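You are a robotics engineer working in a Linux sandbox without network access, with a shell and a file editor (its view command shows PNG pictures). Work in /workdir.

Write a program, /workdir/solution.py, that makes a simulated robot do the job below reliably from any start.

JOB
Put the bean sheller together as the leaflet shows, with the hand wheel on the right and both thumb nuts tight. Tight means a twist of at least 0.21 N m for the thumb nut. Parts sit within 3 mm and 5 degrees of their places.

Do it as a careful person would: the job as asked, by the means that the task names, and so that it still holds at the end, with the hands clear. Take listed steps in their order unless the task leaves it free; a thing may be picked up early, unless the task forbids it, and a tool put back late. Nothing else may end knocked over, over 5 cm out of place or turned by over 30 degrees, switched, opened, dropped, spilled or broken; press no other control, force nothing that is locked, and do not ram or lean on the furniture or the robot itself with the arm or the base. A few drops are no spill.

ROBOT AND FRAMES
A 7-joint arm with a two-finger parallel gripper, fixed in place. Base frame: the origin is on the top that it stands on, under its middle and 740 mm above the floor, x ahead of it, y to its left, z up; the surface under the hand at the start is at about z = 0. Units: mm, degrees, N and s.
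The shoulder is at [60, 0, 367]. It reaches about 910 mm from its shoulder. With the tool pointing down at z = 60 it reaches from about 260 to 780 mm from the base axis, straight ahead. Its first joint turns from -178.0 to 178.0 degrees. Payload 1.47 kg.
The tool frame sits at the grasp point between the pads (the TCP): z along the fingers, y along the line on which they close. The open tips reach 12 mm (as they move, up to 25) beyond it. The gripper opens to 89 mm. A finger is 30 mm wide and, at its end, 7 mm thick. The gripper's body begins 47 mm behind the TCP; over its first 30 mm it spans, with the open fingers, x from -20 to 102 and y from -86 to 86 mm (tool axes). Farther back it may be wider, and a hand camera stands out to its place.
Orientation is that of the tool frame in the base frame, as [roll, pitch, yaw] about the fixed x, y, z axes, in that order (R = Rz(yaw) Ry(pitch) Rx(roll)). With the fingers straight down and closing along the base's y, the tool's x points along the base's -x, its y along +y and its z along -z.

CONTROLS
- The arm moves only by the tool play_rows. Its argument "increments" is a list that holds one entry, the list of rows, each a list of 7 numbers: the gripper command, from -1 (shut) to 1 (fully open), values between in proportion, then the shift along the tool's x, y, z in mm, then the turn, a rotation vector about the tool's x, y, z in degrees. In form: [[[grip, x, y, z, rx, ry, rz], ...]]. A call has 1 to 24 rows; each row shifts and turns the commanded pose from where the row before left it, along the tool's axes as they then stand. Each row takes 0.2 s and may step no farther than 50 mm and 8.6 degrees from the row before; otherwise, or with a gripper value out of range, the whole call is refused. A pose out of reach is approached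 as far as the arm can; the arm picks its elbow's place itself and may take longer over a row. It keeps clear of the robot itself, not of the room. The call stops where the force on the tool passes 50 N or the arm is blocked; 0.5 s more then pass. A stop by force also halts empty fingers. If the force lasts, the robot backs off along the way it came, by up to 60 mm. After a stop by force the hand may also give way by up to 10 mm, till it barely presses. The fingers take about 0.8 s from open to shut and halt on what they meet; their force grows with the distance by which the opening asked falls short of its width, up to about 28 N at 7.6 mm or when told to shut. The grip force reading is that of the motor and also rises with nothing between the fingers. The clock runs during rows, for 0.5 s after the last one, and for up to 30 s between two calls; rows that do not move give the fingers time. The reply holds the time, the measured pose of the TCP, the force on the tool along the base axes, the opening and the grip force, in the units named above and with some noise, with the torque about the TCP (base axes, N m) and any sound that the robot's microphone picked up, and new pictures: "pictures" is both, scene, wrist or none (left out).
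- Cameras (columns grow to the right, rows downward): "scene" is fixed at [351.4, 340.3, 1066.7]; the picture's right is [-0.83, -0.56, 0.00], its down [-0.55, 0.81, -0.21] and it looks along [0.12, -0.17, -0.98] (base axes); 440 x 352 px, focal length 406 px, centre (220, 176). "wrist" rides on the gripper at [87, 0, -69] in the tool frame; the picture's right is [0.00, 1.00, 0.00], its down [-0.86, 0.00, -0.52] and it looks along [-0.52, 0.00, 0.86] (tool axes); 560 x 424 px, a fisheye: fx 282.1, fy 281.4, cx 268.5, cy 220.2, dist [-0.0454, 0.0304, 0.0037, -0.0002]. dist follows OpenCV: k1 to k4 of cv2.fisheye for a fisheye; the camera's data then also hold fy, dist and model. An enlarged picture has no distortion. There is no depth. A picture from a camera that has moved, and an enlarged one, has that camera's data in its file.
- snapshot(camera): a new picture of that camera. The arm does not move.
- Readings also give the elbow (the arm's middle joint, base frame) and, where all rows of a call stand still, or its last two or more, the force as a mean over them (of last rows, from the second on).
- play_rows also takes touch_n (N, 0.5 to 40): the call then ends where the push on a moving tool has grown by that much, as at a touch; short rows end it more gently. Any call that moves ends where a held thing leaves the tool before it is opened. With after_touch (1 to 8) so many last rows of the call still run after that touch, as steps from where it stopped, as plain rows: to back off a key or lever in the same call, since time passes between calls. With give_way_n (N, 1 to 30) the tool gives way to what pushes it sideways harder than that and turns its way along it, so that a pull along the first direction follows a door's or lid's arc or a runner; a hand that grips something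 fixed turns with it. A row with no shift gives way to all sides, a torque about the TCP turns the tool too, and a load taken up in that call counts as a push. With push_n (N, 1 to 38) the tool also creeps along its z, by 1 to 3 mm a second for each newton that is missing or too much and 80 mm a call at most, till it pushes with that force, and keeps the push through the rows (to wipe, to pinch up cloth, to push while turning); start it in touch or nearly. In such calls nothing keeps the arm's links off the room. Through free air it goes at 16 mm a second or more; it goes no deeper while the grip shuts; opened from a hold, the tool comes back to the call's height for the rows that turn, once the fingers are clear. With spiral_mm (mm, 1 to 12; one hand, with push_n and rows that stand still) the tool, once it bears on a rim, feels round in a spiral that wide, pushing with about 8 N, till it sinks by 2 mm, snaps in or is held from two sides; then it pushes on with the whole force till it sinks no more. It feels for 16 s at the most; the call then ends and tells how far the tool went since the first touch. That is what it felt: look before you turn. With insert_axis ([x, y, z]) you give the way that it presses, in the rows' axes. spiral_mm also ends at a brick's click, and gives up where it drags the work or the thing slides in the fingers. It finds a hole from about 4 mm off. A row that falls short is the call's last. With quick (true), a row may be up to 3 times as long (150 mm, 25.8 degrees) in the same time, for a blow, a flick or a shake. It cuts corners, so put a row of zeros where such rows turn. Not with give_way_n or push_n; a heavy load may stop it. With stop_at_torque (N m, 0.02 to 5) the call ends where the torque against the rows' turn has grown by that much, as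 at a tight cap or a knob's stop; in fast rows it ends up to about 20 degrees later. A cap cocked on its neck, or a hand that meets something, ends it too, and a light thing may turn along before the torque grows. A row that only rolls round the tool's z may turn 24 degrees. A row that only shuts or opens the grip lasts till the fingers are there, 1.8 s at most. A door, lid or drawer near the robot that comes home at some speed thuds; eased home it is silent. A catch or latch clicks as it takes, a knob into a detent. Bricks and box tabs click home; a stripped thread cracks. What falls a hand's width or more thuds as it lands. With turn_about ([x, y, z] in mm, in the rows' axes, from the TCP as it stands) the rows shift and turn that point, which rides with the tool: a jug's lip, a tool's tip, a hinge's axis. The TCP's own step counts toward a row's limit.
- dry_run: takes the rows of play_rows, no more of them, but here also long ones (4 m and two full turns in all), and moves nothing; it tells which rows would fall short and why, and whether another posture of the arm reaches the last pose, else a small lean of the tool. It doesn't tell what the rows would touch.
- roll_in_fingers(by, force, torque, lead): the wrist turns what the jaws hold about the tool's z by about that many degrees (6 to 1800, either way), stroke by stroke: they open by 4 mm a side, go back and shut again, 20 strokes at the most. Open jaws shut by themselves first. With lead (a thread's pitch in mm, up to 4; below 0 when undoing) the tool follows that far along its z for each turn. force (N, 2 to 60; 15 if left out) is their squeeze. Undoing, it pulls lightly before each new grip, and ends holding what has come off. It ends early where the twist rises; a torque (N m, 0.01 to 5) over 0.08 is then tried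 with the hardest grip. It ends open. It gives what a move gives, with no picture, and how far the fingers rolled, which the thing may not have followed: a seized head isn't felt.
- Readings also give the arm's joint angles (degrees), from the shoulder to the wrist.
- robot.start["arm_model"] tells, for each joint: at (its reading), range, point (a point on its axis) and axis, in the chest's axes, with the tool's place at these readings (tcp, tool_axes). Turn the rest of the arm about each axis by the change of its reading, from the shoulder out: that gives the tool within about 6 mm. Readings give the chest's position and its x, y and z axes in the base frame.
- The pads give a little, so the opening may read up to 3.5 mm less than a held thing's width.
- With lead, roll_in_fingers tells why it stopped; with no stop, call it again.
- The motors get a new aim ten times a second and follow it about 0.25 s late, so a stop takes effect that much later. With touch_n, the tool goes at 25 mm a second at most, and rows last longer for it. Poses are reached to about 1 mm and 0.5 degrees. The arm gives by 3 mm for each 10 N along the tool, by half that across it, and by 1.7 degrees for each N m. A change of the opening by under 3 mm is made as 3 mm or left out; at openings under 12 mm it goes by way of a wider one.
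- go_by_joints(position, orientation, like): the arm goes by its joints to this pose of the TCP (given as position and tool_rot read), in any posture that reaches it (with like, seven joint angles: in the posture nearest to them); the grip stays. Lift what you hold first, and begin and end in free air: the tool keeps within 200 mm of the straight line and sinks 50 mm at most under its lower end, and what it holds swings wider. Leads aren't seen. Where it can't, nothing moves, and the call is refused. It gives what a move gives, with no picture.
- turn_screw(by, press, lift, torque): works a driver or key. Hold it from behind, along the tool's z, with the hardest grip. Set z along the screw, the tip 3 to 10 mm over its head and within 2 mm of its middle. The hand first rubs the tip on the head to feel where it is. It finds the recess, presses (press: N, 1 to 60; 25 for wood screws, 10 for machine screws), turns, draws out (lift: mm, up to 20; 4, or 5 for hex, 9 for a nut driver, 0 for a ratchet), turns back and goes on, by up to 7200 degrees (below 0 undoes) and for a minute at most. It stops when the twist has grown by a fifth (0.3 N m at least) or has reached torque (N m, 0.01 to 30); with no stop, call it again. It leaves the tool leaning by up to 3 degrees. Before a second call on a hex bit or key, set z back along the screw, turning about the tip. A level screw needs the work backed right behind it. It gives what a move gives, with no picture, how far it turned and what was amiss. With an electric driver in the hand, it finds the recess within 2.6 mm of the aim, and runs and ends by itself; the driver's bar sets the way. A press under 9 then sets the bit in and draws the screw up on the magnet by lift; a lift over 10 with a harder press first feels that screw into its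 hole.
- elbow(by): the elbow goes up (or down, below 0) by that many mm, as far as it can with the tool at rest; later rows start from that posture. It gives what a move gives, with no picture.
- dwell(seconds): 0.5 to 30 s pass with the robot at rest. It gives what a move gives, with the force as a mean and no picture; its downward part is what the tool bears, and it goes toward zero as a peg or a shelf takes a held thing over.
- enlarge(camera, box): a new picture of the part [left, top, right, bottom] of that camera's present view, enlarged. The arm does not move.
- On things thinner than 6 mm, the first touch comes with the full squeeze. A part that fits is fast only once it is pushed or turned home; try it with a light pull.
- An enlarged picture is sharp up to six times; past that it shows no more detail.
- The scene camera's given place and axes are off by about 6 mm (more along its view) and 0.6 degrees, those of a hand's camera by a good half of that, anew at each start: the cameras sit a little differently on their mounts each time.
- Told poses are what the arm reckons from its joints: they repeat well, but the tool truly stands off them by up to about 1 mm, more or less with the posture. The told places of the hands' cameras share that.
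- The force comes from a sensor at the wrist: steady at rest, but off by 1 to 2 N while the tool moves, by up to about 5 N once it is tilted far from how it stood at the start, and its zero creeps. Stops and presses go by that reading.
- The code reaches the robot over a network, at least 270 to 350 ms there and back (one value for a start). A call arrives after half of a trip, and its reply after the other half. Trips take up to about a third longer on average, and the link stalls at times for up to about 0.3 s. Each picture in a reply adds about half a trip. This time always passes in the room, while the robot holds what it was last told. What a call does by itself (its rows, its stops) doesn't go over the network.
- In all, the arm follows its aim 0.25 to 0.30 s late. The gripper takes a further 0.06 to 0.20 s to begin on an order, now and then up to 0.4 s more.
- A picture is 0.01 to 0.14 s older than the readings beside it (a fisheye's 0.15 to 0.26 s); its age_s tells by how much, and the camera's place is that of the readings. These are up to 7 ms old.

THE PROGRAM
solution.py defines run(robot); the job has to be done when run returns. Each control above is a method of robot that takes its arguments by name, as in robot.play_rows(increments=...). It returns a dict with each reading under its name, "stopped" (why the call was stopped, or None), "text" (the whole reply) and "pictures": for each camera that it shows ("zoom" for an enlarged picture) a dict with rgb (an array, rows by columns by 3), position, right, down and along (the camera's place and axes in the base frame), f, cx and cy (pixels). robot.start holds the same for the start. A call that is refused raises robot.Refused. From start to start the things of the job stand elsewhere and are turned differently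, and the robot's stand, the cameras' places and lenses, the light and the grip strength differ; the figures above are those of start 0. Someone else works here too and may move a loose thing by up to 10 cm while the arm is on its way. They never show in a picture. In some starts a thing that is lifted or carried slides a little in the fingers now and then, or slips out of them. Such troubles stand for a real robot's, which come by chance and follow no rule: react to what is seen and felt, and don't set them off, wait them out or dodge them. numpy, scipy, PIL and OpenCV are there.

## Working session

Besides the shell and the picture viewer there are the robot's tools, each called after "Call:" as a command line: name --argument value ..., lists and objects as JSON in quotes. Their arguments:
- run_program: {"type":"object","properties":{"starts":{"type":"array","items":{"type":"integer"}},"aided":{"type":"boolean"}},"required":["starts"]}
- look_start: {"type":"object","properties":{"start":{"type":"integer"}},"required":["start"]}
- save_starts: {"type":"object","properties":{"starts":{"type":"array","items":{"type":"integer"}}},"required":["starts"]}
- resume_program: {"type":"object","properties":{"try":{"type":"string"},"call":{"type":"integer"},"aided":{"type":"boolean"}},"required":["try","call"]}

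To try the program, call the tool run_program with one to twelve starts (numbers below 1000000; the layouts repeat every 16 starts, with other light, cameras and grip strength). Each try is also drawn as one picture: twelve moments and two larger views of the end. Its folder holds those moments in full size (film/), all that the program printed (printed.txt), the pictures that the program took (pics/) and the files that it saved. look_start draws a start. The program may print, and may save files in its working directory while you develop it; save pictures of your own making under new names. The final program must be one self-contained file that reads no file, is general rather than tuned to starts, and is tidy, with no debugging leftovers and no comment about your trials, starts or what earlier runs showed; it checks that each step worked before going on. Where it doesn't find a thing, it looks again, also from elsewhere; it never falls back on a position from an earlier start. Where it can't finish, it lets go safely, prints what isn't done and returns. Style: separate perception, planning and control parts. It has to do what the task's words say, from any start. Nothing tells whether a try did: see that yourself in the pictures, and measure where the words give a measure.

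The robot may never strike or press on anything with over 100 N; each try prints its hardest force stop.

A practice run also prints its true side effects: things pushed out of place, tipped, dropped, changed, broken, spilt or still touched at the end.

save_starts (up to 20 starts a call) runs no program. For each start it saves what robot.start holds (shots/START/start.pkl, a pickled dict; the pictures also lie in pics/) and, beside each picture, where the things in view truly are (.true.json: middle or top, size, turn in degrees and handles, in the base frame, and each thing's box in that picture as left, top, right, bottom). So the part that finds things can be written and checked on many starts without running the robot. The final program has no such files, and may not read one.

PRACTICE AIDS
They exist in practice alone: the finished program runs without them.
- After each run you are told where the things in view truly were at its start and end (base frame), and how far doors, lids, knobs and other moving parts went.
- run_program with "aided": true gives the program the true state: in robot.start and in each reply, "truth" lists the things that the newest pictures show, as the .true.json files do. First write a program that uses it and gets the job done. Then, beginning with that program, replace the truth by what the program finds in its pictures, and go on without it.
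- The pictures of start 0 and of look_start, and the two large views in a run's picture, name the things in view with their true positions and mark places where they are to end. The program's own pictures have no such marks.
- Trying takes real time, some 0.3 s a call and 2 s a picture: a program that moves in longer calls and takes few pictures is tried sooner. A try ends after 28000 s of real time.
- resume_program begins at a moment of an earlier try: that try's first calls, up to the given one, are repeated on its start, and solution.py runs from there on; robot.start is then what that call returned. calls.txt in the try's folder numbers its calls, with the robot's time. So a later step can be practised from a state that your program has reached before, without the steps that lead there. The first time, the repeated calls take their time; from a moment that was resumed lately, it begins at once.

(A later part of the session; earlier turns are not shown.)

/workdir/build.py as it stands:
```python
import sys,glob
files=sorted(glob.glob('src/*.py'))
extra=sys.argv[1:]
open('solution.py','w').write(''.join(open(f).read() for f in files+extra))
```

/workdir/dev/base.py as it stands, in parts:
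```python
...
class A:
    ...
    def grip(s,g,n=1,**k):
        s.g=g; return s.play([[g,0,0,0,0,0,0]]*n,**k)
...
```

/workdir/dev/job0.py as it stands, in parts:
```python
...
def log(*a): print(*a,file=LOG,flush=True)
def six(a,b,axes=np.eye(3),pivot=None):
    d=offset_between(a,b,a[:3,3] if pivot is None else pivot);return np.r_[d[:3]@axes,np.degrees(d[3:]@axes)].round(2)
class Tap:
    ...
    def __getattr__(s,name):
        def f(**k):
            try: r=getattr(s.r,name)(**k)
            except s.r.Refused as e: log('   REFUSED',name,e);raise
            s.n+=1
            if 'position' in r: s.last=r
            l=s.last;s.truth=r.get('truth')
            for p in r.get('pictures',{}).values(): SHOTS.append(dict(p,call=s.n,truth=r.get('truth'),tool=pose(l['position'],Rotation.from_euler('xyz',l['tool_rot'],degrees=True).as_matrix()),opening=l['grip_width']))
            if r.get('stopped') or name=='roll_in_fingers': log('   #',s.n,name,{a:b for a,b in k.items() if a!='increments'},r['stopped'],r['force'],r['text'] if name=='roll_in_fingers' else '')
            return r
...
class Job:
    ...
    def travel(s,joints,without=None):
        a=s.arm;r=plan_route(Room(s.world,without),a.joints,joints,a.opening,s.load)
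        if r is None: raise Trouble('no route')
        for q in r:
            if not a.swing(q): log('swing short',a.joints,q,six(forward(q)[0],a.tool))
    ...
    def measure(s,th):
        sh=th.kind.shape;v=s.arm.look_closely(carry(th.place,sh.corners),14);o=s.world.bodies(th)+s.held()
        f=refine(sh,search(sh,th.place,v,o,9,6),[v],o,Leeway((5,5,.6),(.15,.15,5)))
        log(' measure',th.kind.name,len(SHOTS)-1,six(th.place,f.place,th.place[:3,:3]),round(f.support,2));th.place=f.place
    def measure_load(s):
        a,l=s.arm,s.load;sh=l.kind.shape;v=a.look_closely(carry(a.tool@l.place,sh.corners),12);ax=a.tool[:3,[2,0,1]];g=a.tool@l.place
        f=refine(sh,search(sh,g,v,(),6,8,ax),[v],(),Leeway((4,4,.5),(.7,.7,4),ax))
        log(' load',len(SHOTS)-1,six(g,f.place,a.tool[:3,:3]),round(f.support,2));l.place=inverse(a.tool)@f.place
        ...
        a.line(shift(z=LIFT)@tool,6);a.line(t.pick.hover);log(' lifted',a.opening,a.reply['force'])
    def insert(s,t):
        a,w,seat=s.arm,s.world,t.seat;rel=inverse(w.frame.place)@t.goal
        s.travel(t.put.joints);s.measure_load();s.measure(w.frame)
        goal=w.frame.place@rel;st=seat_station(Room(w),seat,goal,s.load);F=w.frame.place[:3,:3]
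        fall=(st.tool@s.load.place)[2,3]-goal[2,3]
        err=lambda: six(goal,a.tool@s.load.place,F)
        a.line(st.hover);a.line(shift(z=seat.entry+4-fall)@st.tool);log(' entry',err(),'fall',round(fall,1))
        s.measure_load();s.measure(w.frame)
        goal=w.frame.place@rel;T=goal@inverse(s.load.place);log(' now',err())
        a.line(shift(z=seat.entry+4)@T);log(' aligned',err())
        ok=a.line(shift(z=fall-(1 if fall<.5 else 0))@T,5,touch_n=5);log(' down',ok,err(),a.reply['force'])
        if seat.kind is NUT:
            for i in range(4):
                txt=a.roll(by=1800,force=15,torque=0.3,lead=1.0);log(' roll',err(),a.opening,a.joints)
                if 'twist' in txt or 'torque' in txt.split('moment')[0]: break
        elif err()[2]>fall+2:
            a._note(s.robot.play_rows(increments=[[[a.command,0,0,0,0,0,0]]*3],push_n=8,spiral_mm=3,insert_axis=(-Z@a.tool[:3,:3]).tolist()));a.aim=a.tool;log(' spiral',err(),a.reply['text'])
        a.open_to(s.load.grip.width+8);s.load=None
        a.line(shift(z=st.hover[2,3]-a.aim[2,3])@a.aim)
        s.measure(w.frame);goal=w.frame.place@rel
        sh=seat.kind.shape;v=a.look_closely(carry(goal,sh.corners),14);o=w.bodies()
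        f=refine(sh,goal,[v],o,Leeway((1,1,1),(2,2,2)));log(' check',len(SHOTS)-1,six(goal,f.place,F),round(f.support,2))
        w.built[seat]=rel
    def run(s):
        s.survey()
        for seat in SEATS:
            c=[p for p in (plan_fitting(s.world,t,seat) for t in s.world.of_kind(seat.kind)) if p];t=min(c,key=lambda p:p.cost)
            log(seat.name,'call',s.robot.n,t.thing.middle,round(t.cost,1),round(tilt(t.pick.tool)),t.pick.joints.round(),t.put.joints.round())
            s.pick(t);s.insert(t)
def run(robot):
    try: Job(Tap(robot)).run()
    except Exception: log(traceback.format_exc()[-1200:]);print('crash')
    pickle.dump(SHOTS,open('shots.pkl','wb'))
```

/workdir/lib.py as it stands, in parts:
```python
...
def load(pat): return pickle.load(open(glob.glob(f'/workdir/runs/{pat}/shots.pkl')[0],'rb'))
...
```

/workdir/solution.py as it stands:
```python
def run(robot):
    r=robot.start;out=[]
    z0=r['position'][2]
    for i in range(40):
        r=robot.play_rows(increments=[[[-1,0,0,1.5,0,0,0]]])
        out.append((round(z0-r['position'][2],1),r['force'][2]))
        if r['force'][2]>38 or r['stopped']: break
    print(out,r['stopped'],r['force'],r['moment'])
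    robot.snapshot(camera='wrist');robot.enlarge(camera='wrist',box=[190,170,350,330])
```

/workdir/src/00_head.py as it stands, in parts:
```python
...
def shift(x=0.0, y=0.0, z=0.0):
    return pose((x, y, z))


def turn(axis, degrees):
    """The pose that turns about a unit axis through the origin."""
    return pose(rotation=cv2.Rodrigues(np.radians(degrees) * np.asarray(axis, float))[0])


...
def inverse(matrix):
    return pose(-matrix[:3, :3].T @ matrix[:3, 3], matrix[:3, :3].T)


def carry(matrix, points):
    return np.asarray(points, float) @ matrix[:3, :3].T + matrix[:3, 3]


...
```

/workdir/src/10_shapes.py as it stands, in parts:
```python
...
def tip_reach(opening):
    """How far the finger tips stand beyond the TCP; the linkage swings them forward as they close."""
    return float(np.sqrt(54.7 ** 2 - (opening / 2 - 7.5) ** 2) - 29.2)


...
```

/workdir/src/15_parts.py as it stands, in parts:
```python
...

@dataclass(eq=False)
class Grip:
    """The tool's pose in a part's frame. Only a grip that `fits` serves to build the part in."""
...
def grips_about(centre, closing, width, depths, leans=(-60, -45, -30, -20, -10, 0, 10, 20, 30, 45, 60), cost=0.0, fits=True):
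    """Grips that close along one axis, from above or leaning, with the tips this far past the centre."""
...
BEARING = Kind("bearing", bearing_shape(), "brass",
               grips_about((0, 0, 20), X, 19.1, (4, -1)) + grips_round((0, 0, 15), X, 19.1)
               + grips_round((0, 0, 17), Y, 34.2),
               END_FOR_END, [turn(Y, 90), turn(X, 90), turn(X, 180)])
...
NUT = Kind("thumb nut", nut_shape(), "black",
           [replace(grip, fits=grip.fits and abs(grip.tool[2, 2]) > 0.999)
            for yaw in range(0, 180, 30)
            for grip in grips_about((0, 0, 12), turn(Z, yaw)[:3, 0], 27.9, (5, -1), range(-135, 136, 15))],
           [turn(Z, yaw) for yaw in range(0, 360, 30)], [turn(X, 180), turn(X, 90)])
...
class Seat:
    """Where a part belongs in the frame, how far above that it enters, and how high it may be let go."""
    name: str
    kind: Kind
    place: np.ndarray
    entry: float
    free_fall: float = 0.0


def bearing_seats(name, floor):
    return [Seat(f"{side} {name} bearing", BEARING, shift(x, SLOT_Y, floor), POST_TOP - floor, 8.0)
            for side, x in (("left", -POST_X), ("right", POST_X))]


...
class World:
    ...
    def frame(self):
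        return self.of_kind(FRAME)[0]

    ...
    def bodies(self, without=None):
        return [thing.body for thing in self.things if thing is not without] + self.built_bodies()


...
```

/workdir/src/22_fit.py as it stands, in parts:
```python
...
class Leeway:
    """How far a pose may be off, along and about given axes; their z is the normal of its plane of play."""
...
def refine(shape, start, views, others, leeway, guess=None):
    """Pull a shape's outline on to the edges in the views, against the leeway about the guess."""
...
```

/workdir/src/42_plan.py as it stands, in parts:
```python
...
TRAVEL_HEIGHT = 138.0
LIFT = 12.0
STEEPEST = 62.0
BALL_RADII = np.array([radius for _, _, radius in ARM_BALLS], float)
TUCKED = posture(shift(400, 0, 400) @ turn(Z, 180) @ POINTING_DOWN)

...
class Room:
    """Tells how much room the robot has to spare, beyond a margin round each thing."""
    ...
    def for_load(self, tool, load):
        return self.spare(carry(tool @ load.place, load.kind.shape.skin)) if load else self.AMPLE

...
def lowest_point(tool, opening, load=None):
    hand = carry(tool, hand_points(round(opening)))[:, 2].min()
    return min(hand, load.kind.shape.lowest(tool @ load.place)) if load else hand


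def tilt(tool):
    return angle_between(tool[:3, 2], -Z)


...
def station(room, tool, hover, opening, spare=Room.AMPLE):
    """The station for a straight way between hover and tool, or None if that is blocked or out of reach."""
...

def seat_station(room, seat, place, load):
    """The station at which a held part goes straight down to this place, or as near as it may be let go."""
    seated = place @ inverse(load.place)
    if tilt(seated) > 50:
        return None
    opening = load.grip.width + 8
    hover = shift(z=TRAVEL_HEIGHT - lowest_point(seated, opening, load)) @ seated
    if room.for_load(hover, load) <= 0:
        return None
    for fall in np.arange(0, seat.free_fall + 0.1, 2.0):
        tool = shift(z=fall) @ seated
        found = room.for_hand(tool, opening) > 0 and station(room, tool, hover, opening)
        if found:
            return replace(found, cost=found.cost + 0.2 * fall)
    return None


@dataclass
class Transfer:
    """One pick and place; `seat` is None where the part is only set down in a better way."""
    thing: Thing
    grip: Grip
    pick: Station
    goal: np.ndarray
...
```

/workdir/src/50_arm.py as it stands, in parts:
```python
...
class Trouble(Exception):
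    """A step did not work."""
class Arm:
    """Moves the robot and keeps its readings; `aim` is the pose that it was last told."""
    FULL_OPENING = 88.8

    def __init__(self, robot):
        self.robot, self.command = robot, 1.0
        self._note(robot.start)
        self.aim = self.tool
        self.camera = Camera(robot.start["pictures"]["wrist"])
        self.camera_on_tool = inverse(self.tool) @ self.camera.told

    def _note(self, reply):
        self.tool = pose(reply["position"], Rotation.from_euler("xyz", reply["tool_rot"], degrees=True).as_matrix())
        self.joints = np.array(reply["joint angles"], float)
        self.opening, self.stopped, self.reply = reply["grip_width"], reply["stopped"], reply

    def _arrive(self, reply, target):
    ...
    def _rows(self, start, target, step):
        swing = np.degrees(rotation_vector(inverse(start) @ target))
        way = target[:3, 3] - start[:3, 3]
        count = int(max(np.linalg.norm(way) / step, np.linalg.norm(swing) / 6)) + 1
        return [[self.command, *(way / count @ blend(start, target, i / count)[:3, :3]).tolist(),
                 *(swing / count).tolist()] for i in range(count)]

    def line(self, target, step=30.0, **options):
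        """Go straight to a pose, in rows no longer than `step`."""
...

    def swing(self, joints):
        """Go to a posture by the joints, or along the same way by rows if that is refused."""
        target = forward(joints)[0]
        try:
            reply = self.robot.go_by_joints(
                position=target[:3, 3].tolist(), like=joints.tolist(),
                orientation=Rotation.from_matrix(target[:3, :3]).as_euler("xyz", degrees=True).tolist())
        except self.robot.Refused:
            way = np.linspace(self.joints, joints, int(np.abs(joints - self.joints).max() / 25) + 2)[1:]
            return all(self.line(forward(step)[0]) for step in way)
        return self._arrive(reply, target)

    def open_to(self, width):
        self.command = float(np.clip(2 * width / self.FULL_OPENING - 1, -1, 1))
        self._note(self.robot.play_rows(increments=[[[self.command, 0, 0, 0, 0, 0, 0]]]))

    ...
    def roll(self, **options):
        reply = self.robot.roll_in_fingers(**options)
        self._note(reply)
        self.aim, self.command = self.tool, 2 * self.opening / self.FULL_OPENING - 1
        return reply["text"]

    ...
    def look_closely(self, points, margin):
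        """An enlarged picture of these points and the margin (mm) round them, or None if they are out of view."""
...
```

```bash
cd /workdir && python3 - <<'E'
s=open('src/15_parts.py').read()
s=s.replace('''    """Where a part belongs in the frame, how far above that it enters, and how high it may be let go."""''','''    """Where a part belongs in the frame, how far above that it enters, and how high it is let go."""''')
s=s.replace("    free_fall: float = 0.0","    release: float = 0.0")
s=s.replace("POST_TOP - floor, 8.0)","POST_TOP - floor, POST_TOP - floor - 19)")
s=s.replace("grips_about((0, 0, 20), X, 19.1, (4, -1))","grips_about((0, 0, 20), X, 19.1, (4, 0))")
open('src/15_parts.py','w').write(s)
s=open('src/42_plan.py').read()
a=s.index("def seat_station");b=s.index("@dataclass\nclass Transfer")
s=s[:a]+'''def seat_station(room, seat, place, load):
    """The station at which a held part goes straight down to where it is let go."""
    tool, opening = shift(z=seat.release) @ place @ inverse(load.place), load.grip.width + 8
    hover = shift(z=TRAVEL_HEIGHT - lowest_point(tool, opening, load)) @ tool
    if tilt(tool) > 50 or room.for_load(hover, load) <= 0:
        return None
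    return station(room, tool, hover, opening)


def press_station(room, place, near):
    """The station at which the finger tips, astride the posts, bear on a seated bearing's flanges."""
    stations = []
    for lean, flip in itertools.product((0, -8, 8, -16, 16, -30, 30), (90, -90)):
        tips = place @ shift(z=BEARING_HEIGHT) @ turn(X, lean) @ turn(Z, flip) @ POINTING_DOWN
        tool = shift(z=15 * np.sin(np.radians(abs(lean)))) @ tips @ shift(z=-tip_reach(PRESS_OPENING))
        hover = shift(z=TRAVEL_HEIGHT - lowest_point(tool, PRESS_OPENING)) @ tool
        found = station(room, tool, hover, PRESS_OPENING + 2)
        if found:
            stations.append((found.cost + 0.2 * abs(lean) + 0.004 * np.abs(found.joints - near).max(), found))
    return min(stations, key=lambda entry: entry[0])[1] if stations else None


'''+s[b:]
s=s.replace("STEEPEST = 62.0\n","STEEPEST = 62.0\nPRESS_OPENING = 13.5\n")
open('src/42_plan.py','w').write(s)
s=open('src/50_arm.py').read()
s=s.replace('''        self.opening, self.stopped, self.reply = reply["grip_width"], reply["stopped"], reply
''','''        self.force = np.array(reply["force"], float)
        self.opening, self.stopped, self.reply = reply["grip_width"], reply["stopped"], reply
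''')
s=s.replace('''    def swing(self''','''    def push_down(self, height, most):
        """Push straight down until the tool is as low as `height` or the force reaches `most`."""
        while self.tool[2, 3] > height + 0.4 and self.force[2] < most:
            step = np.clip(min((most + 3 - self.force[2]) * self.GIVE, self.tool[2, 3] - height + 1), 1, 8)
            target = shift(z=-step) @ self.aim
            self._note(self.robot.play_rows(increments=[self._rows(self.aim, target, 3)]))
            self.aim = self.tool if self.stopped else target
            if self.stopped:
                break
        return self.tool[2, 3] - height

    def ease_off(self):
        """Take back a push, so that the tool stays where it is but no longer presses."""
        target = shift(z=self.tool[2, 3] - self.aim[2, 3]) @ self.aim
        self.line(target, 4)

    def swing(self''')
s=s.replace("    FULL_OPENING = 88.8\n","    FULL_OPENING = 88.8\n    GIVE = 0.3  # mm that the arm yields for each newton\n")
open('src/50_arm.py','w').write(s)
s=open('dev/job0.py').read()
a=s.index("    def insert(s,t):");b=s.index("    def run(s):")
s=s[:a]+'''    def insert(s,t):
        a,w,seat=s.arm,s.world,t.seat;rel=inverse(w.frame.place)@t.goal
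        s.travel(t.put.joints);s.measure_load();s.measure(w.frame)
        goal=w.frame.place@rel;st=seat_station(Room(w),seat,goal,s.load);F=w.frame.place[:3,:3]
        err=lambda: six(goal,a.tool@s.load.place,F)
        T=goal@inverse(s.load.place)
        a.line(st.hover);a.line(shift(z=seat.entry+4)@T);log(' entry',err())
        ok=a.line(shift(z=seat.release-1.5)@T,3,touch_n=4);log(' down',ok,err(),a.reply['force'],'call',s.robot.n)
        if seat.kind is NUT:
            for i in range(3):
                txt=a.roll(by=1800,force=15,torque=0.3,lead=1.0);log(' roll',err(),a.opening,a.joints,txt.split('fingers rolled')[-1].replace('\\n',' '))
                if a.stopped: break
        elif seat.kind is BEARING:
            if err()[2]>seat.entry-4.5: raise Trouble('jam')
            left=a.push_down(T[2,3]+seat.release,40);log(' pushed',err(),a.force);a.ease_off()
        elif err()[2]>2: raise Trouble('stuck')
        a.open_to(s.load.grip.width+8);s.load=None
        a.line(shift(z=st.hover[2,3]-a.aim[2,3])@a.aim)
        if seat.kind is BEARING:
            ps=press_station(Room(w),goal,a.joints);s.travel(ps.joints);a.open_to(PRESS_OPENING)
            a.line(shift(z=seat.entry)@ps.tool);a.line(ps.tool,3,touch_n=4);log(' top',six(ps.tool,a.tool,F),a.opening)
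            left=a.push_down(ps.tool[2,3]+2,40);log(' slid',round(left,1),a.force);left=a.push_down(ps.tool[2,3]-3,min(a.force[2]+10,42));log(' pressed',six(ps.tool,a.tool,F),a.force,a.opening)
            a.ease_off();a.line(ps.hover)
        s.measure(w.frame);goal=w.frame.place@rel
        sh=seat.kind.shape;v=a.look_closely(carry(goal,sh.corners),14);o=w.bodies()
        f=refine(sh,goal,[v],o,Leeway((1,1,1),(2,2,2)));log(' check',len(SHOTS)-1,six(goal,f.place,F),round(f.support,2))
        w.built[seat]=rel
'''+s[b:]
s=s.replace("if r.get('stopped') or name=='roll_in_fingers': log('   #',s.n,name,{a:b for a,b in k.items() if a!='increments'},r['stopped'],r['force'],r['text'] if name=='roll_in_fingers' else '')","if r.get('stopped') and 'as much as was asked' not in r['stopped']: log('   #',s.n,name,r['stopped'][:150])")
open('dev/job0.py','w').write(s)
E
python3 build.py dev/job0.py && python3 -c "import solution"
```

```text
(no output)
```

Call:
run_program --starts '[111]' --aided true

```text
start 111: the program ran to its end; ended at 56 s after 31 calls; force stops 0; side effects: sh bearing3 is still touched; picture: runs/018_start111/film.png
truly, at the start (base frame, mm): sheller frame middle [350.0, 175.0, 63.0], turned 99.0 degrees; roller bearing middle [380.0, 437.0, 14.0], turned 85.0 degrees; roller bearing middle [421.0, 370.0, 14.0], turned 26.0 degrees; roller bearing middle [346.0, 340.0, 14.0], turned -174.0 degrees; roller bearing middle [214.0, 292.0, 14.0], turned 7.0 degrees; drive roller middle [240.0, -85.0, 36.0], turned -74.0 degrees; pressure roller middle [307.0, -58.0, 36.0], turned -74.0 degrees; feed chute middle [242.0, 374.0, 37.0], turned -154.0 degrees; finger guard middle [494.0, 531.0, 18.0], turned -153.0 degrees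; thumb nut middle [383.0, -49.0, 9.0], turned 175.0 degrees; thumb nut middle [464.0, -22.0, 9.0], turned -175.0 degrees; sheller leaflet middle [582.0, 227.0, 133.0], turned -90.0 degrees
truly, at the end (base frame, mm): sheller frame middle [350.0, 175.0, 63.0], turned 99.0 degrees; roller bearing middle [380.0, 437.0, 14.0], turned 85.0 degrees; roller bearing middle [421.0, 370.0, 14.0], turned 26.0 degrees; roller bearing middle [346.0, 340.0, 14.0], turned -174.0 degrees; roller bearing middle [350.0, 114.0, 112.0], turned -81.0 degrees; drive roller middle [240.0, -85.0, 36.0], turned -74.0 degrees; pressure roller middle [307.0, -58.0, 36.0], turned -74.0 degrees; feed chute middle [242.0, 374.0, 37.0], turned -154.0 degrees; finger guard middle [494.0, 531.0, 18.0], turned -153.0 degrees; thumb nut middle [383.0, -49.0, 9.0], turned 175.0 degrees; thumb nut middle [464.0, -22.0, 9.0], turned -175.0 degrees; roller rest middle [272.0, -68.0, 20.0], turned -74.0 degrees; sheller leaflet middle [582.0, 227.0, 133.0], turned -90.0 degrees
crash
```

```bash
cd /workdir && grep -v -e "measure" -e lifted -e "grip True" runs/018*/log.txt | cut -c1-250
```

```text
mount [ 0.38  0.05  0.24  0.09 -0.1  -0.06]
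left lower bearing call 17 [214. 292.  14.] 0.4 0 [ 62. -11.   0. 156.   0.  34. -35.] [ 21. -15.  -0. 160.   0.  35.  12.]
 load 9 [-0.1  -0.14 -0.19 -0.06  0.52  0.06] 0.84
 entry [ 0.17  0.41 62.2  -0.08  0.04 -0.01]
 down False [ 0.75  0.31 54.6  -0.08  0.04  0.09] [-0.2, 0.0, 0.3] call 31
Traceback (most recent call last):
  File "solution.py", line 1283, in run
    try: Job(Tap(robot)).run()
         ~~~~~~~~~~~~~~~~~~~^^
  File "solution.py", line 1281, in run
    s.pick(t);s.insert(t)
              ~~~~~~~~^^^
  File "solution.py", line 1262, in insert
    if err()[2]>seat.entry-4.5: raise Trouble('jam')
                                ^^^^^^^^^^^^^^^^^^^^
<run_path>.Trouble: jam
```

```bash
cd /workdir && cat > solution.py <<'E'
import numpy as np
from scipy.spatial.transform import Rotation as R
np.set_printoptions(suppress=True,precision=1,linewidth=200)
def run(robot):
    r=robot.start
    def mv(v,w=(0,0,0),n=1):
        nonlocal r
        M=R.from_euler('xyz',r['tool_rot'],degrees=True).as_matrix()
        r=robot.play_rows(increments=[[[-1,*(np.array(v)@M/n).tolist(),*(np.array(w)@M/n).tolist()]]*n]);return r['position']+r['tool_rot']
    print(r['position'],r['tool_rot'])
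    for name,v,w,k,n in(('z',(0,0,1.3),(0,0,0),10,1),('x',(.25,0,0),(0,0,0),12,1),('y',(0,.25,0),(0,0,0),12,1),('z',(0,0,7.3),(0,0,0),8,3),('rx',(0,0,0),(.2,0,0),8,1)):
        a=np.array([mv(v,w,n) for i in range(k)]).T
        print(name)
        for row in a: print('  ',row if np.ptp(row)>.05 else row[0])
E
```

```text
(no output)
```

Call:
resume_program --try "018_start111" --call 30

```text
start 111: the program ran to its end; ended at 112 s after 50 calls; force stops 0; side effects: sh bearing3 is still touched; picture: runs/019_start111/film.png
truly, at the start (base frame, mm): sheller frame middle [350.0, 175.0, 63.0], turned 99.0 degrees; roller bearing middle [380.0, 437.0, 14.0], turned 85.0 degrees; roller bearing middle [421.0, 370.0, 14.0], turned 26.0 degrees; roller bearing middle [346.0, 340.0, 14.0], turned -174.0 degrees; roller bearing middle [214.0, 292.0, 14.0], turned 7.0 degrees; drive roller middle [240.0, -85.0, 36.0], turned -74.0 degrees; pressure roller middle [307.0, -58.0, 36.0], turned -74.0 degrees; feed chute middle [242.0, 374.0, 37.0], turned -154.0 degrees; finger guard middle [494.0, 531.0, 18.0], turned -153.0 degrees; thumb nut middle [383.0, -49.0, 9.0], turned 175.0 degrees; thumb nut middle [464.0, -22.0, 9.0], turned -175.0 degrees; sheller leaflet middle [582.0, 227.0, 133.0], turned -90.0 degrees
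truly, at the end (base frame, mm): sheller frame middle [350.0, 175.0, 63.0], turned 99.0 degrees; roller bearing middle [380.0, 437.0, 14.0], turned 85.0 degrees; roller bearing middle [421.0, 370.0, 14.0], turned 26.0 degrees; roller bearing middle [346.0, 340.0, 14.0], turned -174.0 degrees; roller bearing middle [353.0, 117.0, 191.0], turned -81.0 degrees; drive roller middle [240.0, -85.0, 36.0], turned -74.0 degrees; pressure roller middle [307.0, -58.0, 36.0], turned -74.0 degrees; feed chute middle [242.0, 374.0, 37.0], turned -154.0 degrees; finger guard middle [494.0, 531.0, 18.0], turned -153.0 degrees; thumb nut middle [383.0, -49.0, 9.0], turned 175.0 degrees; thumb nut middle [464.0, -22.0, 9.0], turned -175.0 degrees; sheller leaflet middle [582.0, 227.0, 133.0], turned -90.0 degrees; roller rest middle [272.0, -68.0, 20.0], turned -74.0 degrees
[350.7, 113.3, 146.1] [-179.9, 0.4, 9.3]
z
   [350.2 350.3 350.3 350.4 350.3 350.2 350.2 350.4 350.5 350.4]
   [113.6 113.8 113.7 113.8 113.7 113.9 113.6 114.  113.6 113.8]
   [147.2 148.3 150.  150.5 152.6 153.4 155.2 155.7 157.3 159. ]
   -179.9
   0.4
   9.4
x
   [350.4 350.4 351.6 351.5 351.5 351.5 351.5 351.5 352.7 352.6 353.2 353.1]
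   [113.8 113.8 113.8 113.9 113.9 113.9 113.9 113.9 114.5 114.6 113.8 113.8]
   [159.  159.  158.6 158.6 158.6 158.6 158.6 158.6 159.5 159.4 158.9 158.9]
   -179.9
   0.4
   9.4
y
   [353.1 353.1 353.1 353.1 353.1 353.1 353.1 353.1 353.1 352.2 352.9 352.8]
   [113.8 113.8 115.3 115.2 115.2 115.2 115.2 115.2 115.2 116.1 116.8 116.8]
   [158.9 158.9 158.6 158.7 158.6 158.7 158.6 158.7 158.6 158.3 159.1 159. ]
   -179.9
   0.4
   9.4
z
   [352.6 352.7 352.5 353.  353.  352.8 353.  353.3]
   [116.6 116.6 116.6 117.1 116.3 116.3 116.7 116.7]
   [166.1 173.  180.7 187.9 195.3 202.2 209.6 216.4]
   -179.9
   0.4
   9.4
rx
   [353.1 353.2 353.1 353.1 353.1 353.1 353.1 353.1]
   [116.7 116.6 116.5 116.5 116.5 116.4 116.4 116.4]
   [216.2 216.  216.  216.  216.  216.7 216.7 216.7]
   [-179.9 -179.2 -179.2 -179.2 -179.2 -178.5 -178.5 -178.5]
   [0.4 0.3 0.3 0.3 0.3 0.2 0.3 0.3]
   9.4
```

```bash
cd /workdir && ls -la . src dev && wc -l src/*.py dev/*.py && cat src/00_head.py src/10_shapes.py
```

```text
.:
total 104
drwxr-xr-x  9 agent agent 4096 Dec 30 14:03 .
drwxr-xr-x 22 root  root  4096 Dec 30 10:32 ..
-rw-r--r--  1 agent agent  147 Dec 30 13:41 build.py
drwxr-xr-x  2 agent agent 4096 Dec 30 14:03 dev
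-rw-r--r--  1 agent agent 4943 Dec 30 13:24 dimfit.py
-rw-r--r--  1 agent agent  805 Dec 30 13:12 k0.py
-rw-r--r--  1 agent agent 1364 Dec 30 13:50 lib.py
-rw-r--r--  1 agent agent    0 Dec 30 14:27 log.txt
-rw-r--r--  1 agent agent  719 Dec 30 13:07 lst.py
-rw-r--r--  1 agent agent  916 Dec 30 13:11 mont.py
-rw-r--r--  1 agent agent  831 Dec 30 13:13 o0.py
-rw-r--r--  1 agent agent 1069 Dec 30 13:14 o1.py
-rw-r--r--  1 agent agent 1021 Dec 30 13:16 o2.py
-rw-r--r--  1 agent agent  844 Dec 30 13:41 o3.py
drwxr-xr-x  2 agent agent 4096 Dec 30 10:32 pics
drwxr-xr-x 40 agent agent 4096 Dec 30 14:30 runs
drwxr-xr-x 22 agent agent 4096 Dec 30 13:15 shots
-rw-r--r--  1 agent agent  770 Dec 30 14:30 solution.py
drwxr-xr-x  2 agent agent 4096 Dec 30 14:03 src
drwxr-xr-x  3 agent agent 4096 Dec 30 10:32 start0
-rw-r--r--  1 agent agent  549 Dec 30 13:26 t1.py
-rw-r--r--  1 agent agent 1072 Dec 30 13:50 t2.py
-rw-r--r--  1 agent agent  657 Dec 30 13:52 t3.py
-rw-r--r--  1 agent agent 2110 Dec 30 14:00 t4.py
-rw-r--r--  1 agent agent 1860 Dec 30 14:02 t5.py
drwxr-xr-x  2 agent agent 4096 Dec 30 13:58 v

dev:
total 60
drwxr-xr-x 2 agent agent 4096 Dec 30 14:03 .
drwxr-xr-x 9 agent agent 4096 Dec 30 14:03 ..
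-rw-r--r-- 1 agent agent 4576 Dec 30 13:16 base.py
-rw-r--r-- 1 agent agent 2170 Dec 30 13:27 ctl0.py
-rw-r--r-- 1 agent agent 1128 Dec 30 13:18 e1.py
-rw-r--r-- 1 agent agent 1247 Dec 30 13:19 e2.py
-rw-r--r-- 1 agent agent 1001 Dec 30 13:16 e3.py
-rw-r--r-- 1 agent agent  869 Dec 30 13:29 e4.py
-rw-r--r-- 1 agent agent 1342 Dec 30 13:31 e5.py
-rw-r--r-- 1 agent agent 1452 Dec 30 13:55 e6.py
-rw-r--r-- 1 agent agent  627 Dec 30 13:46 e7.py
-rw-r--r-- 1 agent agent 6642 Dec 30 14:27 job0.py
-rw-r--r-- 1 agent agent 3241 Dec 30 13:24 models0.py

src:
total 80
drwxr-xr-x 2 agent agent  4096 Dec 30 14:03 .
drwxr-xr-x 9 agent agent  4096 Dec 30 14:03 ..
-rw-r--r-- 1 agent agent  6469 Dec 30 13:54 00_head.py
-rw-r--r-- 1 agent agent  5415 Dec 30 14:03 10_shapes.py
-rw-r--r-- 1 agent agent  6192 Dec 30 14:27 15_parts.py
-rw-r--r-- 1 agent agent 10070 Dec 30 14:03 20_vision.py
-rw-r--r-- 1 agent agent  5171 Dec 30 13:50 22_fit.py
-rw-r--r-- 1 agent agent  4213 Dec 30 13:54 40_kin.py
-rw-r--r-- 1 agent agent 11556 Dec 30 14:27 42_plan.py
-rw-r--r-- 1 agent agent  5215 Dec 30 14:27 50_arm.py
  167 src/00_head.py
  111 src/10_shapes.py
  154 src/15_parts.py
  201 src/20_vision.py
  110 src/22_fit.py
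   79 src/40_kin.py
  248 src/42_plan.py
  110 src/50_arm.py
   85 dev/base.py
   33 dev/ctl0.py
   35 dev/e1.py
   30 dev/e2.py
   21 dev/e3.py
   23 dev/e4.py
   31 dev/e5.py
   35 dev/e6.py
   13 dev/e7.py
  105 dev/job0.py
   41 dev/models0.py
 1632 total
"""Assemble the bean sheller.

The file has five parts: geometry, the parts' shapes, perception, planning and
control; the job itself comes last. Units are mm, degrees and N, and a pose is
a 4 x 4 matrix in the base frame unless a name says otherwise.
"""
import itertools
from dataclasses import dataclass, field, replace
from functools import cached_property, lru_cache

import cv2
import numpy as np
from scipy.spatial import ConvexHull
from scipy.spatial.transform import Rotation


# --------------------------------------------------------------------------
# Geometry
# --------------------------------------------------------------------------

X, Y, Z = np.eye(3)


def pose(position=(0, 0, 0), rotation=None):
    matrix = np.eye(4)
    matrix[:3, 3] = position
    if rotation is not None:
        matrix[:3, :3] = rotation
    return matrix


def shift(x=0.0, y=0.0, z=0.0):
    return pose((x, y, z))


def turn(axis, degrees):
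    """The pose that turns about a unit axis through the origin."""
    return pose(rotation=cv2.Rodrigues(np.radians(degrees) * np.asarray(axis, float))[0])


def twist(vector):
    """The pose for a small shift (mm) and rotation vector (radians)."""
    return pose(vector[:3], cv2.Rodrigues(np.array(vector[3:], float))[0])


def inverse(matrix):
    return pose(-matrix[:3, :3].T @ matrix[:3, 3], matrix[:3, :3].T)


def carry(matrix, points):
    return np.asarray(points, float) @ matrix[:3, :3].T + matrix[:3, 3]


def unit(vectors):
    return vectors / np.maximum(np.linalg.norm(vectors, axis=-1, keepdims=True), 1e-9)


def rotation_vector(matrix):
    return Rotation.from_matrix(matrix[:3, :3]).as_rotvec()


def angle_between(a, b):
    return float(np.degrees(np.arccos(np.clip(unit(a) @ unit(b), -1, 1))))


def heading(vector):
    return float(np.degrees(np.arctan2(vector[1], vector[0])))


def wrap(degrees):
    return (degrees + 180) % 360 - 180


def blend(start, end, share):
    """The pose that lies the given share of the way from start to end."""
    swing = rotation_vector(inverse(start) @ end) * share
    return pose(start[:3, 3] + (end[:3, 3] - start[:3, 3]) * share,
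                start[:3, :3] @ cv2.Rodrigues(swing)[0])


def box(x, y, z):
    return np.array(list(itertools.product(x, y, z)), float)


def prism(x, outline):
    """An outline in the y-z plane drawn out along x."""
    return np.array([(a, b, c) for a in x for b, c in outline], float)


def lathe(profile, axis, sides=32):
    """A round body about the x or z axis from (place along the axis, radius) pairs."""
    angles = np.arange(sides) * 2 * np.pi / sides
    points = np.array([(radius * np.cos(a), radius * np.sin(a), along)
                       for along, radius in profile for a in angles])
    return points[:, [2, 0, 1]] if axis == "x" else points


def circle(centre, radius):
    return lathe([(0, radius)], "z", 20) + centre


def surface_points(pieces, spacing):
    """Points strewn over the faces of convex pieces, their corners among them."""
    points = []
    for corners in pieces:
        for triangle in corners[ConvexHull(corners).simplices]:
            count = int(np.linalg.norm(triangle - np.roll(triangle, 1, 0), axis=1).max() / spacing) + 1
            shares = np.array([(i, j, count - i - j) for i in range(count + 1) for j in range(count + 1 - i)])
            points.append(shares @ triangle / count)
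    points = np.vstack(points)
    _, distinct = np.unique(np.round(points / spacing).astype(int), axis=0, return_index=True)
    return np.vstack([points[distinct]] + list(pieces))


class Shape:
    """A union of convex pieces, each of one colour, with lines drawn on it."""

    def __init__(self, pieces, marks=()):
        self.pieces = [corners for _, corners in pieces]
        self.colours = [colour for colour, _ in pieces]
        self.corners = np.vstack(self.pieces + list(marks))
        self.low, self.high = self.corners.min(0), self.corners.max(0)
        self.middle = (self.low + self.high) / 2
        self.radius = float(np.linalg.norm(self.corners - self.middle, axis=1).max())
        planes, self.first_plane, edges, normals, base = [], [], [], [], 0
        for corners in self.pieces:
            hull = ConvexHull(corners)
            self.first_plane.append(len(planes))
            _, distinct = np.unique(hull.equations.round(4) + 0.0, axis=0, return_index=True)
            planes.extend(hull.equations[distinct])
            for face, neighbours in enumerate(hull.neighbors):
                for corner, other in enumerate(neighbours):
                    sides = hull.equations[[face, other], :3]
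                    if face < other and sides[0] @ sides[1] < 0.9999:
                        edges.append(base + np.delete(hull.simplices[face], corner))
                        normals.append(sides)
            base += len(corners)
        self.drawn = np.arange(len(edges) + sum(map(len, marks))) >= len(edges)
        for loop in marks:
            edges.extend(base + np.array([i, (i + 1) % len(loop)]) for i in range(len(loop)))
            normals.extend([(Z, Z)] * len(loop))
            base += len(loop)
        self.planes, self.edges, self.edge_normals = map(np.array, (planes, edges, normals))
        self.sharp = np.einsum("ij,ij->i", *self.edge_normals.transpose(1, 0, 2)) < 0.8

    @cached_property
    def skin(self):
        return surface_points(self.pieces, 6)

    def lowest(self, place):
        return float(carry(place, self.corners)[:, 2].min())

    def cast(self, origin, rays):
        """How far along each ray the shape is met (inf for a miss), and the normal there."""
        slope = rays @ self.planes[:, :3].T
        height = self.planes[:, :3] @ origin + self.planes[:, 3]
        reach = -height / np.where(np.abs(slope) < 1e-12, 1e-12, slope)
        entries = np.where(slope < 0, reach, -np.inf)
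        enter = np.maximum.reduceat(entries, self.first_plane, axis=1)
        leave = np.minimum.reduceat(np.where(slope < 0, np.inf, reach), self.first_plane, axis=1)
        depth = np.where((enter < leave) & (enter > 0), enter, np.inf).min(1)
        return depth, self.planes[np.abs(entries - np.nan_to_num(depth, posinf=0)[:, None]).argmin(1), :3]

    def distance(self, points):
        """A lower bound of each point's distance from the shape; below 0 inside."""
        heights = points @ self.planes[:, :3].T + self.planes[:, 3]
        return np.maximum.reduceat(heights, self.first_plane, axis=1).min(1)


# --------------------------------------------------------------------------
# The shapes of the parts and of the robot
# --------------------------------------------------------------------------

# In the frame's own axes x runs along the rollers to the hand wheel, y to the back.
BASE_TOP, SLOT_FLOOR, POST_TOP, STUD_TOP = 12.0, 42.5, 100.5, 125.0
POST_X, SLOT_Y, STUD_Y, SOCKET_Y = 60.25, 10.0, 29.5, -30.0
BEARING_HEIGHT, SHAFT_HEIGHT = 28.0, 19.0
GUARD_TOP, GUARD_HOLE_Y = 14.0, 17.0


def frame_shape():
    pieces = [("green", np.vstack([box((-95, 95), (-60, 60), (0, BASE_TOP - 1)),
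                                   box((-94.3, 94.3), (-59.3, 59.3), (BASE_TOP,))]))]
    for side in (-1, 1):
        x = (side * POST_X - 5, side * POST_X + 5)
        pieces.append(("green", box(x, (SLOT_Y - 25.2, SLOT_Y + 25.2), (BASE_TOP, SLOT_FLOOR))))
        for way in (-1, 1):
            post = [(12.5, SLOT_FLOOR), (25.2, SLOT_FLOOR), (25.2, POST_TOP), (14.5, POST_TOP), (12.5, POST_TOP - 3)]
            pieces.append(("green", prism(x, [(SLOT_Y + way * y, z) for y, z in post])))
        stud = lathe([(POST_TOP, 3), (STUD_TOP - 1, 3), (STUD_TOP, 2)], "z", 12)
        pieces.append(("steel", stud + (side * POST_X, STUD_Y, 0)))
        pieces.append(("green", box((side * 29, side * 34), (SOCKET_Y - 17, SOCKET_Y + 17), (BASE_TOP, 26))))
        pieces.append(("green", box((-29, 29), (SOCKET_Y + side * 12, SOCKET_Y + side * 17), (BASE_TOP, 26))))
    label = np.array([(-90, -52, BASE_TOP), (-43.5, -52, BASE_TOP), (-43.5, -36.3, BASE_TOP), (-90, -36.3, BASE_TOP)])
    return Shape(pieces, [label])


def bearing_shape():
    pieces = []
    for x, wide, foot in (((-9.55, -5.6), 17.1, 12.4), ((5.6, 9.55), 17.1, 12.4), ((-5.6, 5.6), 12.1, 11.2)):
        pieces.append(("brass", prism(x, [(-foot, 0), (foot, 0), (wide, 14), (-wide, 14)])))
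        for way in (-1, 1):
            ear = [(5.5, 14), (wide, 14), (wide, BEARING_HEIGHT), (7, BEARING_HEIGHT), (5.5, BEARING_HEIGHT - 2)]
            pieces.append(("brass", prism(x, [(way * y, z) for y, z in ear])))
    return Shape(pieces)


def roller_shape(colour, wheel):
    pieces = [("steel", lathe([(-72, 5), (74 if wheel else 72, 5)], "x", 12)),
              (colour, lathe([(-50, 11.6), (-48, 13.55), (48, 13.55), (50, 11.6)], "x", 24))]
    if wheel:
        pieces.append(("black", lathe([(74, 29.5), (76.4, 31.9), (85.6, 31.9), (88, 29.5)], "x")))
    return Shape(pieces)


def chute_shape():
    pieces = [box((-28, 28), (-11.1, 11.1), (0, 13.6)), box((-19.7, 19.7), (-6.1, 6.1), (13.6, 58)),
              box((-30.1, 30.1), (-22.1, 22.1), (58, 61))]
    pieces += [box((side * 26.2, side * 30.1), (-22.1, 22.1), (61, 73)) for side in (-1, 1)]
    return Shape([("grey", piece) for piece in pieces])


def guard_shape():
    pieces = [box((-72, 72), (-27.5, 27.5), (7, GUARD_TOP)), box((-27.9, 27.9), (-9.6, 4.3), (GUARD_TOP, 36))]
    pieces += [box((side * 50.3, side * 70), (-26, 26), (0, 7)) for side in (-1, 1)]
    holes = [circle((side * POST_X, GUARD_HOLE_Y, GUARD_TOP), 3.7) for side in (-1, 1)]
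    return Shape([("green", piece) for piece in pieces], holes)


def nut_shape():
    return Shape([("black", lathe([(5.8, 13.95), (18, 13.95)], "z")), ("black", lathe([(0, 8), (5.8, 8)], "z", 20))],
                 [circle((0, 0, 18), 3.4)])


def rest_shape():
    pieces = [box((-70, 70), (-62, 62), (0, 4))]
    for side in (-1, 1):
        x = (side * 53, side * 63)
        pieces.append(box(x, (-54, 54), (4, 31)))
        pieces += [box(x, (y - 3, y + 3), (31, 39)) for y in (-45.5, -26.5, 26.5, 45.5)]
    return Shape([("brown", piece) for piece in pieces])


def leaflet_shape():
    return Shape([("white", prism((-210, 210), [(-96.5, 2), (-94, 0), (57, 263), (54.5, 265)])),
                  ("white", box((-210, 210), (-96.5, 96.5), (0, 3)))])


def tip_reach(opening):
    """How far the finger tips stand beyond the TCP; the linkage swings them forward as they close."""
    return float(np.sqrt(54.7 ** 2 - (opening / 2 - 7.5) ** 2) - 29.2)


def finger_pieces(opening):
    half, tip = opening / 2, tip_reach(opening)
    link = [(half + 6, tip - 42), (half + 16, tip - 38), (half + 36, tip - 58), (min(half + 52, 87), tip - 70),
            (min(half + 52, 87), tip - 82), (50, -92), (12, -47)]
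    pieces = []
    for side in (-1, 1):
        pieces += [box((-15.5, 15.5), (side * half, side * (half + 7)), (tip - 42, tip)),
                   box((-8.5, 8.5), (side * (half + 7), side * (half + 13.5)), (tip - 45, tip - 9)),
                   prism((-15, 15), [(side * y, z) for y, z in link])]
    return pieces


@lru_cache(maxsize=None)
def hand_shape(opening):
    return Shape([("black", piece) for piece in finger_pieces(opening) + [HAND_BODY]])


HAND_BODY = np.vstack([box((-22, 22), (-51, 51), (-47,)), box((-37, 37), (-51, 51), (-130, -150))])
HAND_FITTINGS = [box((-59, -30), (-19, 19), (-122, -82)), box((72, 114), (-20, 20), (-106, -62)),
                 np.vstack([box((30,), (-8, 8), (-136, -112)), box((80,), (-8, 8), (-106, -84))]),
                 lathe([(-290, 48), (-150, 48)], "z", 12)]
STAND = Shape([("black", box((-139, 139), (-137, 214), (68, 101))),
               ("grey", lathe([(0, 125), (68, 125)], "z", 16)),
               ("black", lathe([(101, 48), (1100, 48)], "z", 12) + (-100, 165, 0))])
ARM_BASE = Shape([("white", lathe([(101, 68), (430, 68)], "z", 16) + (60, 0, 0))])
```

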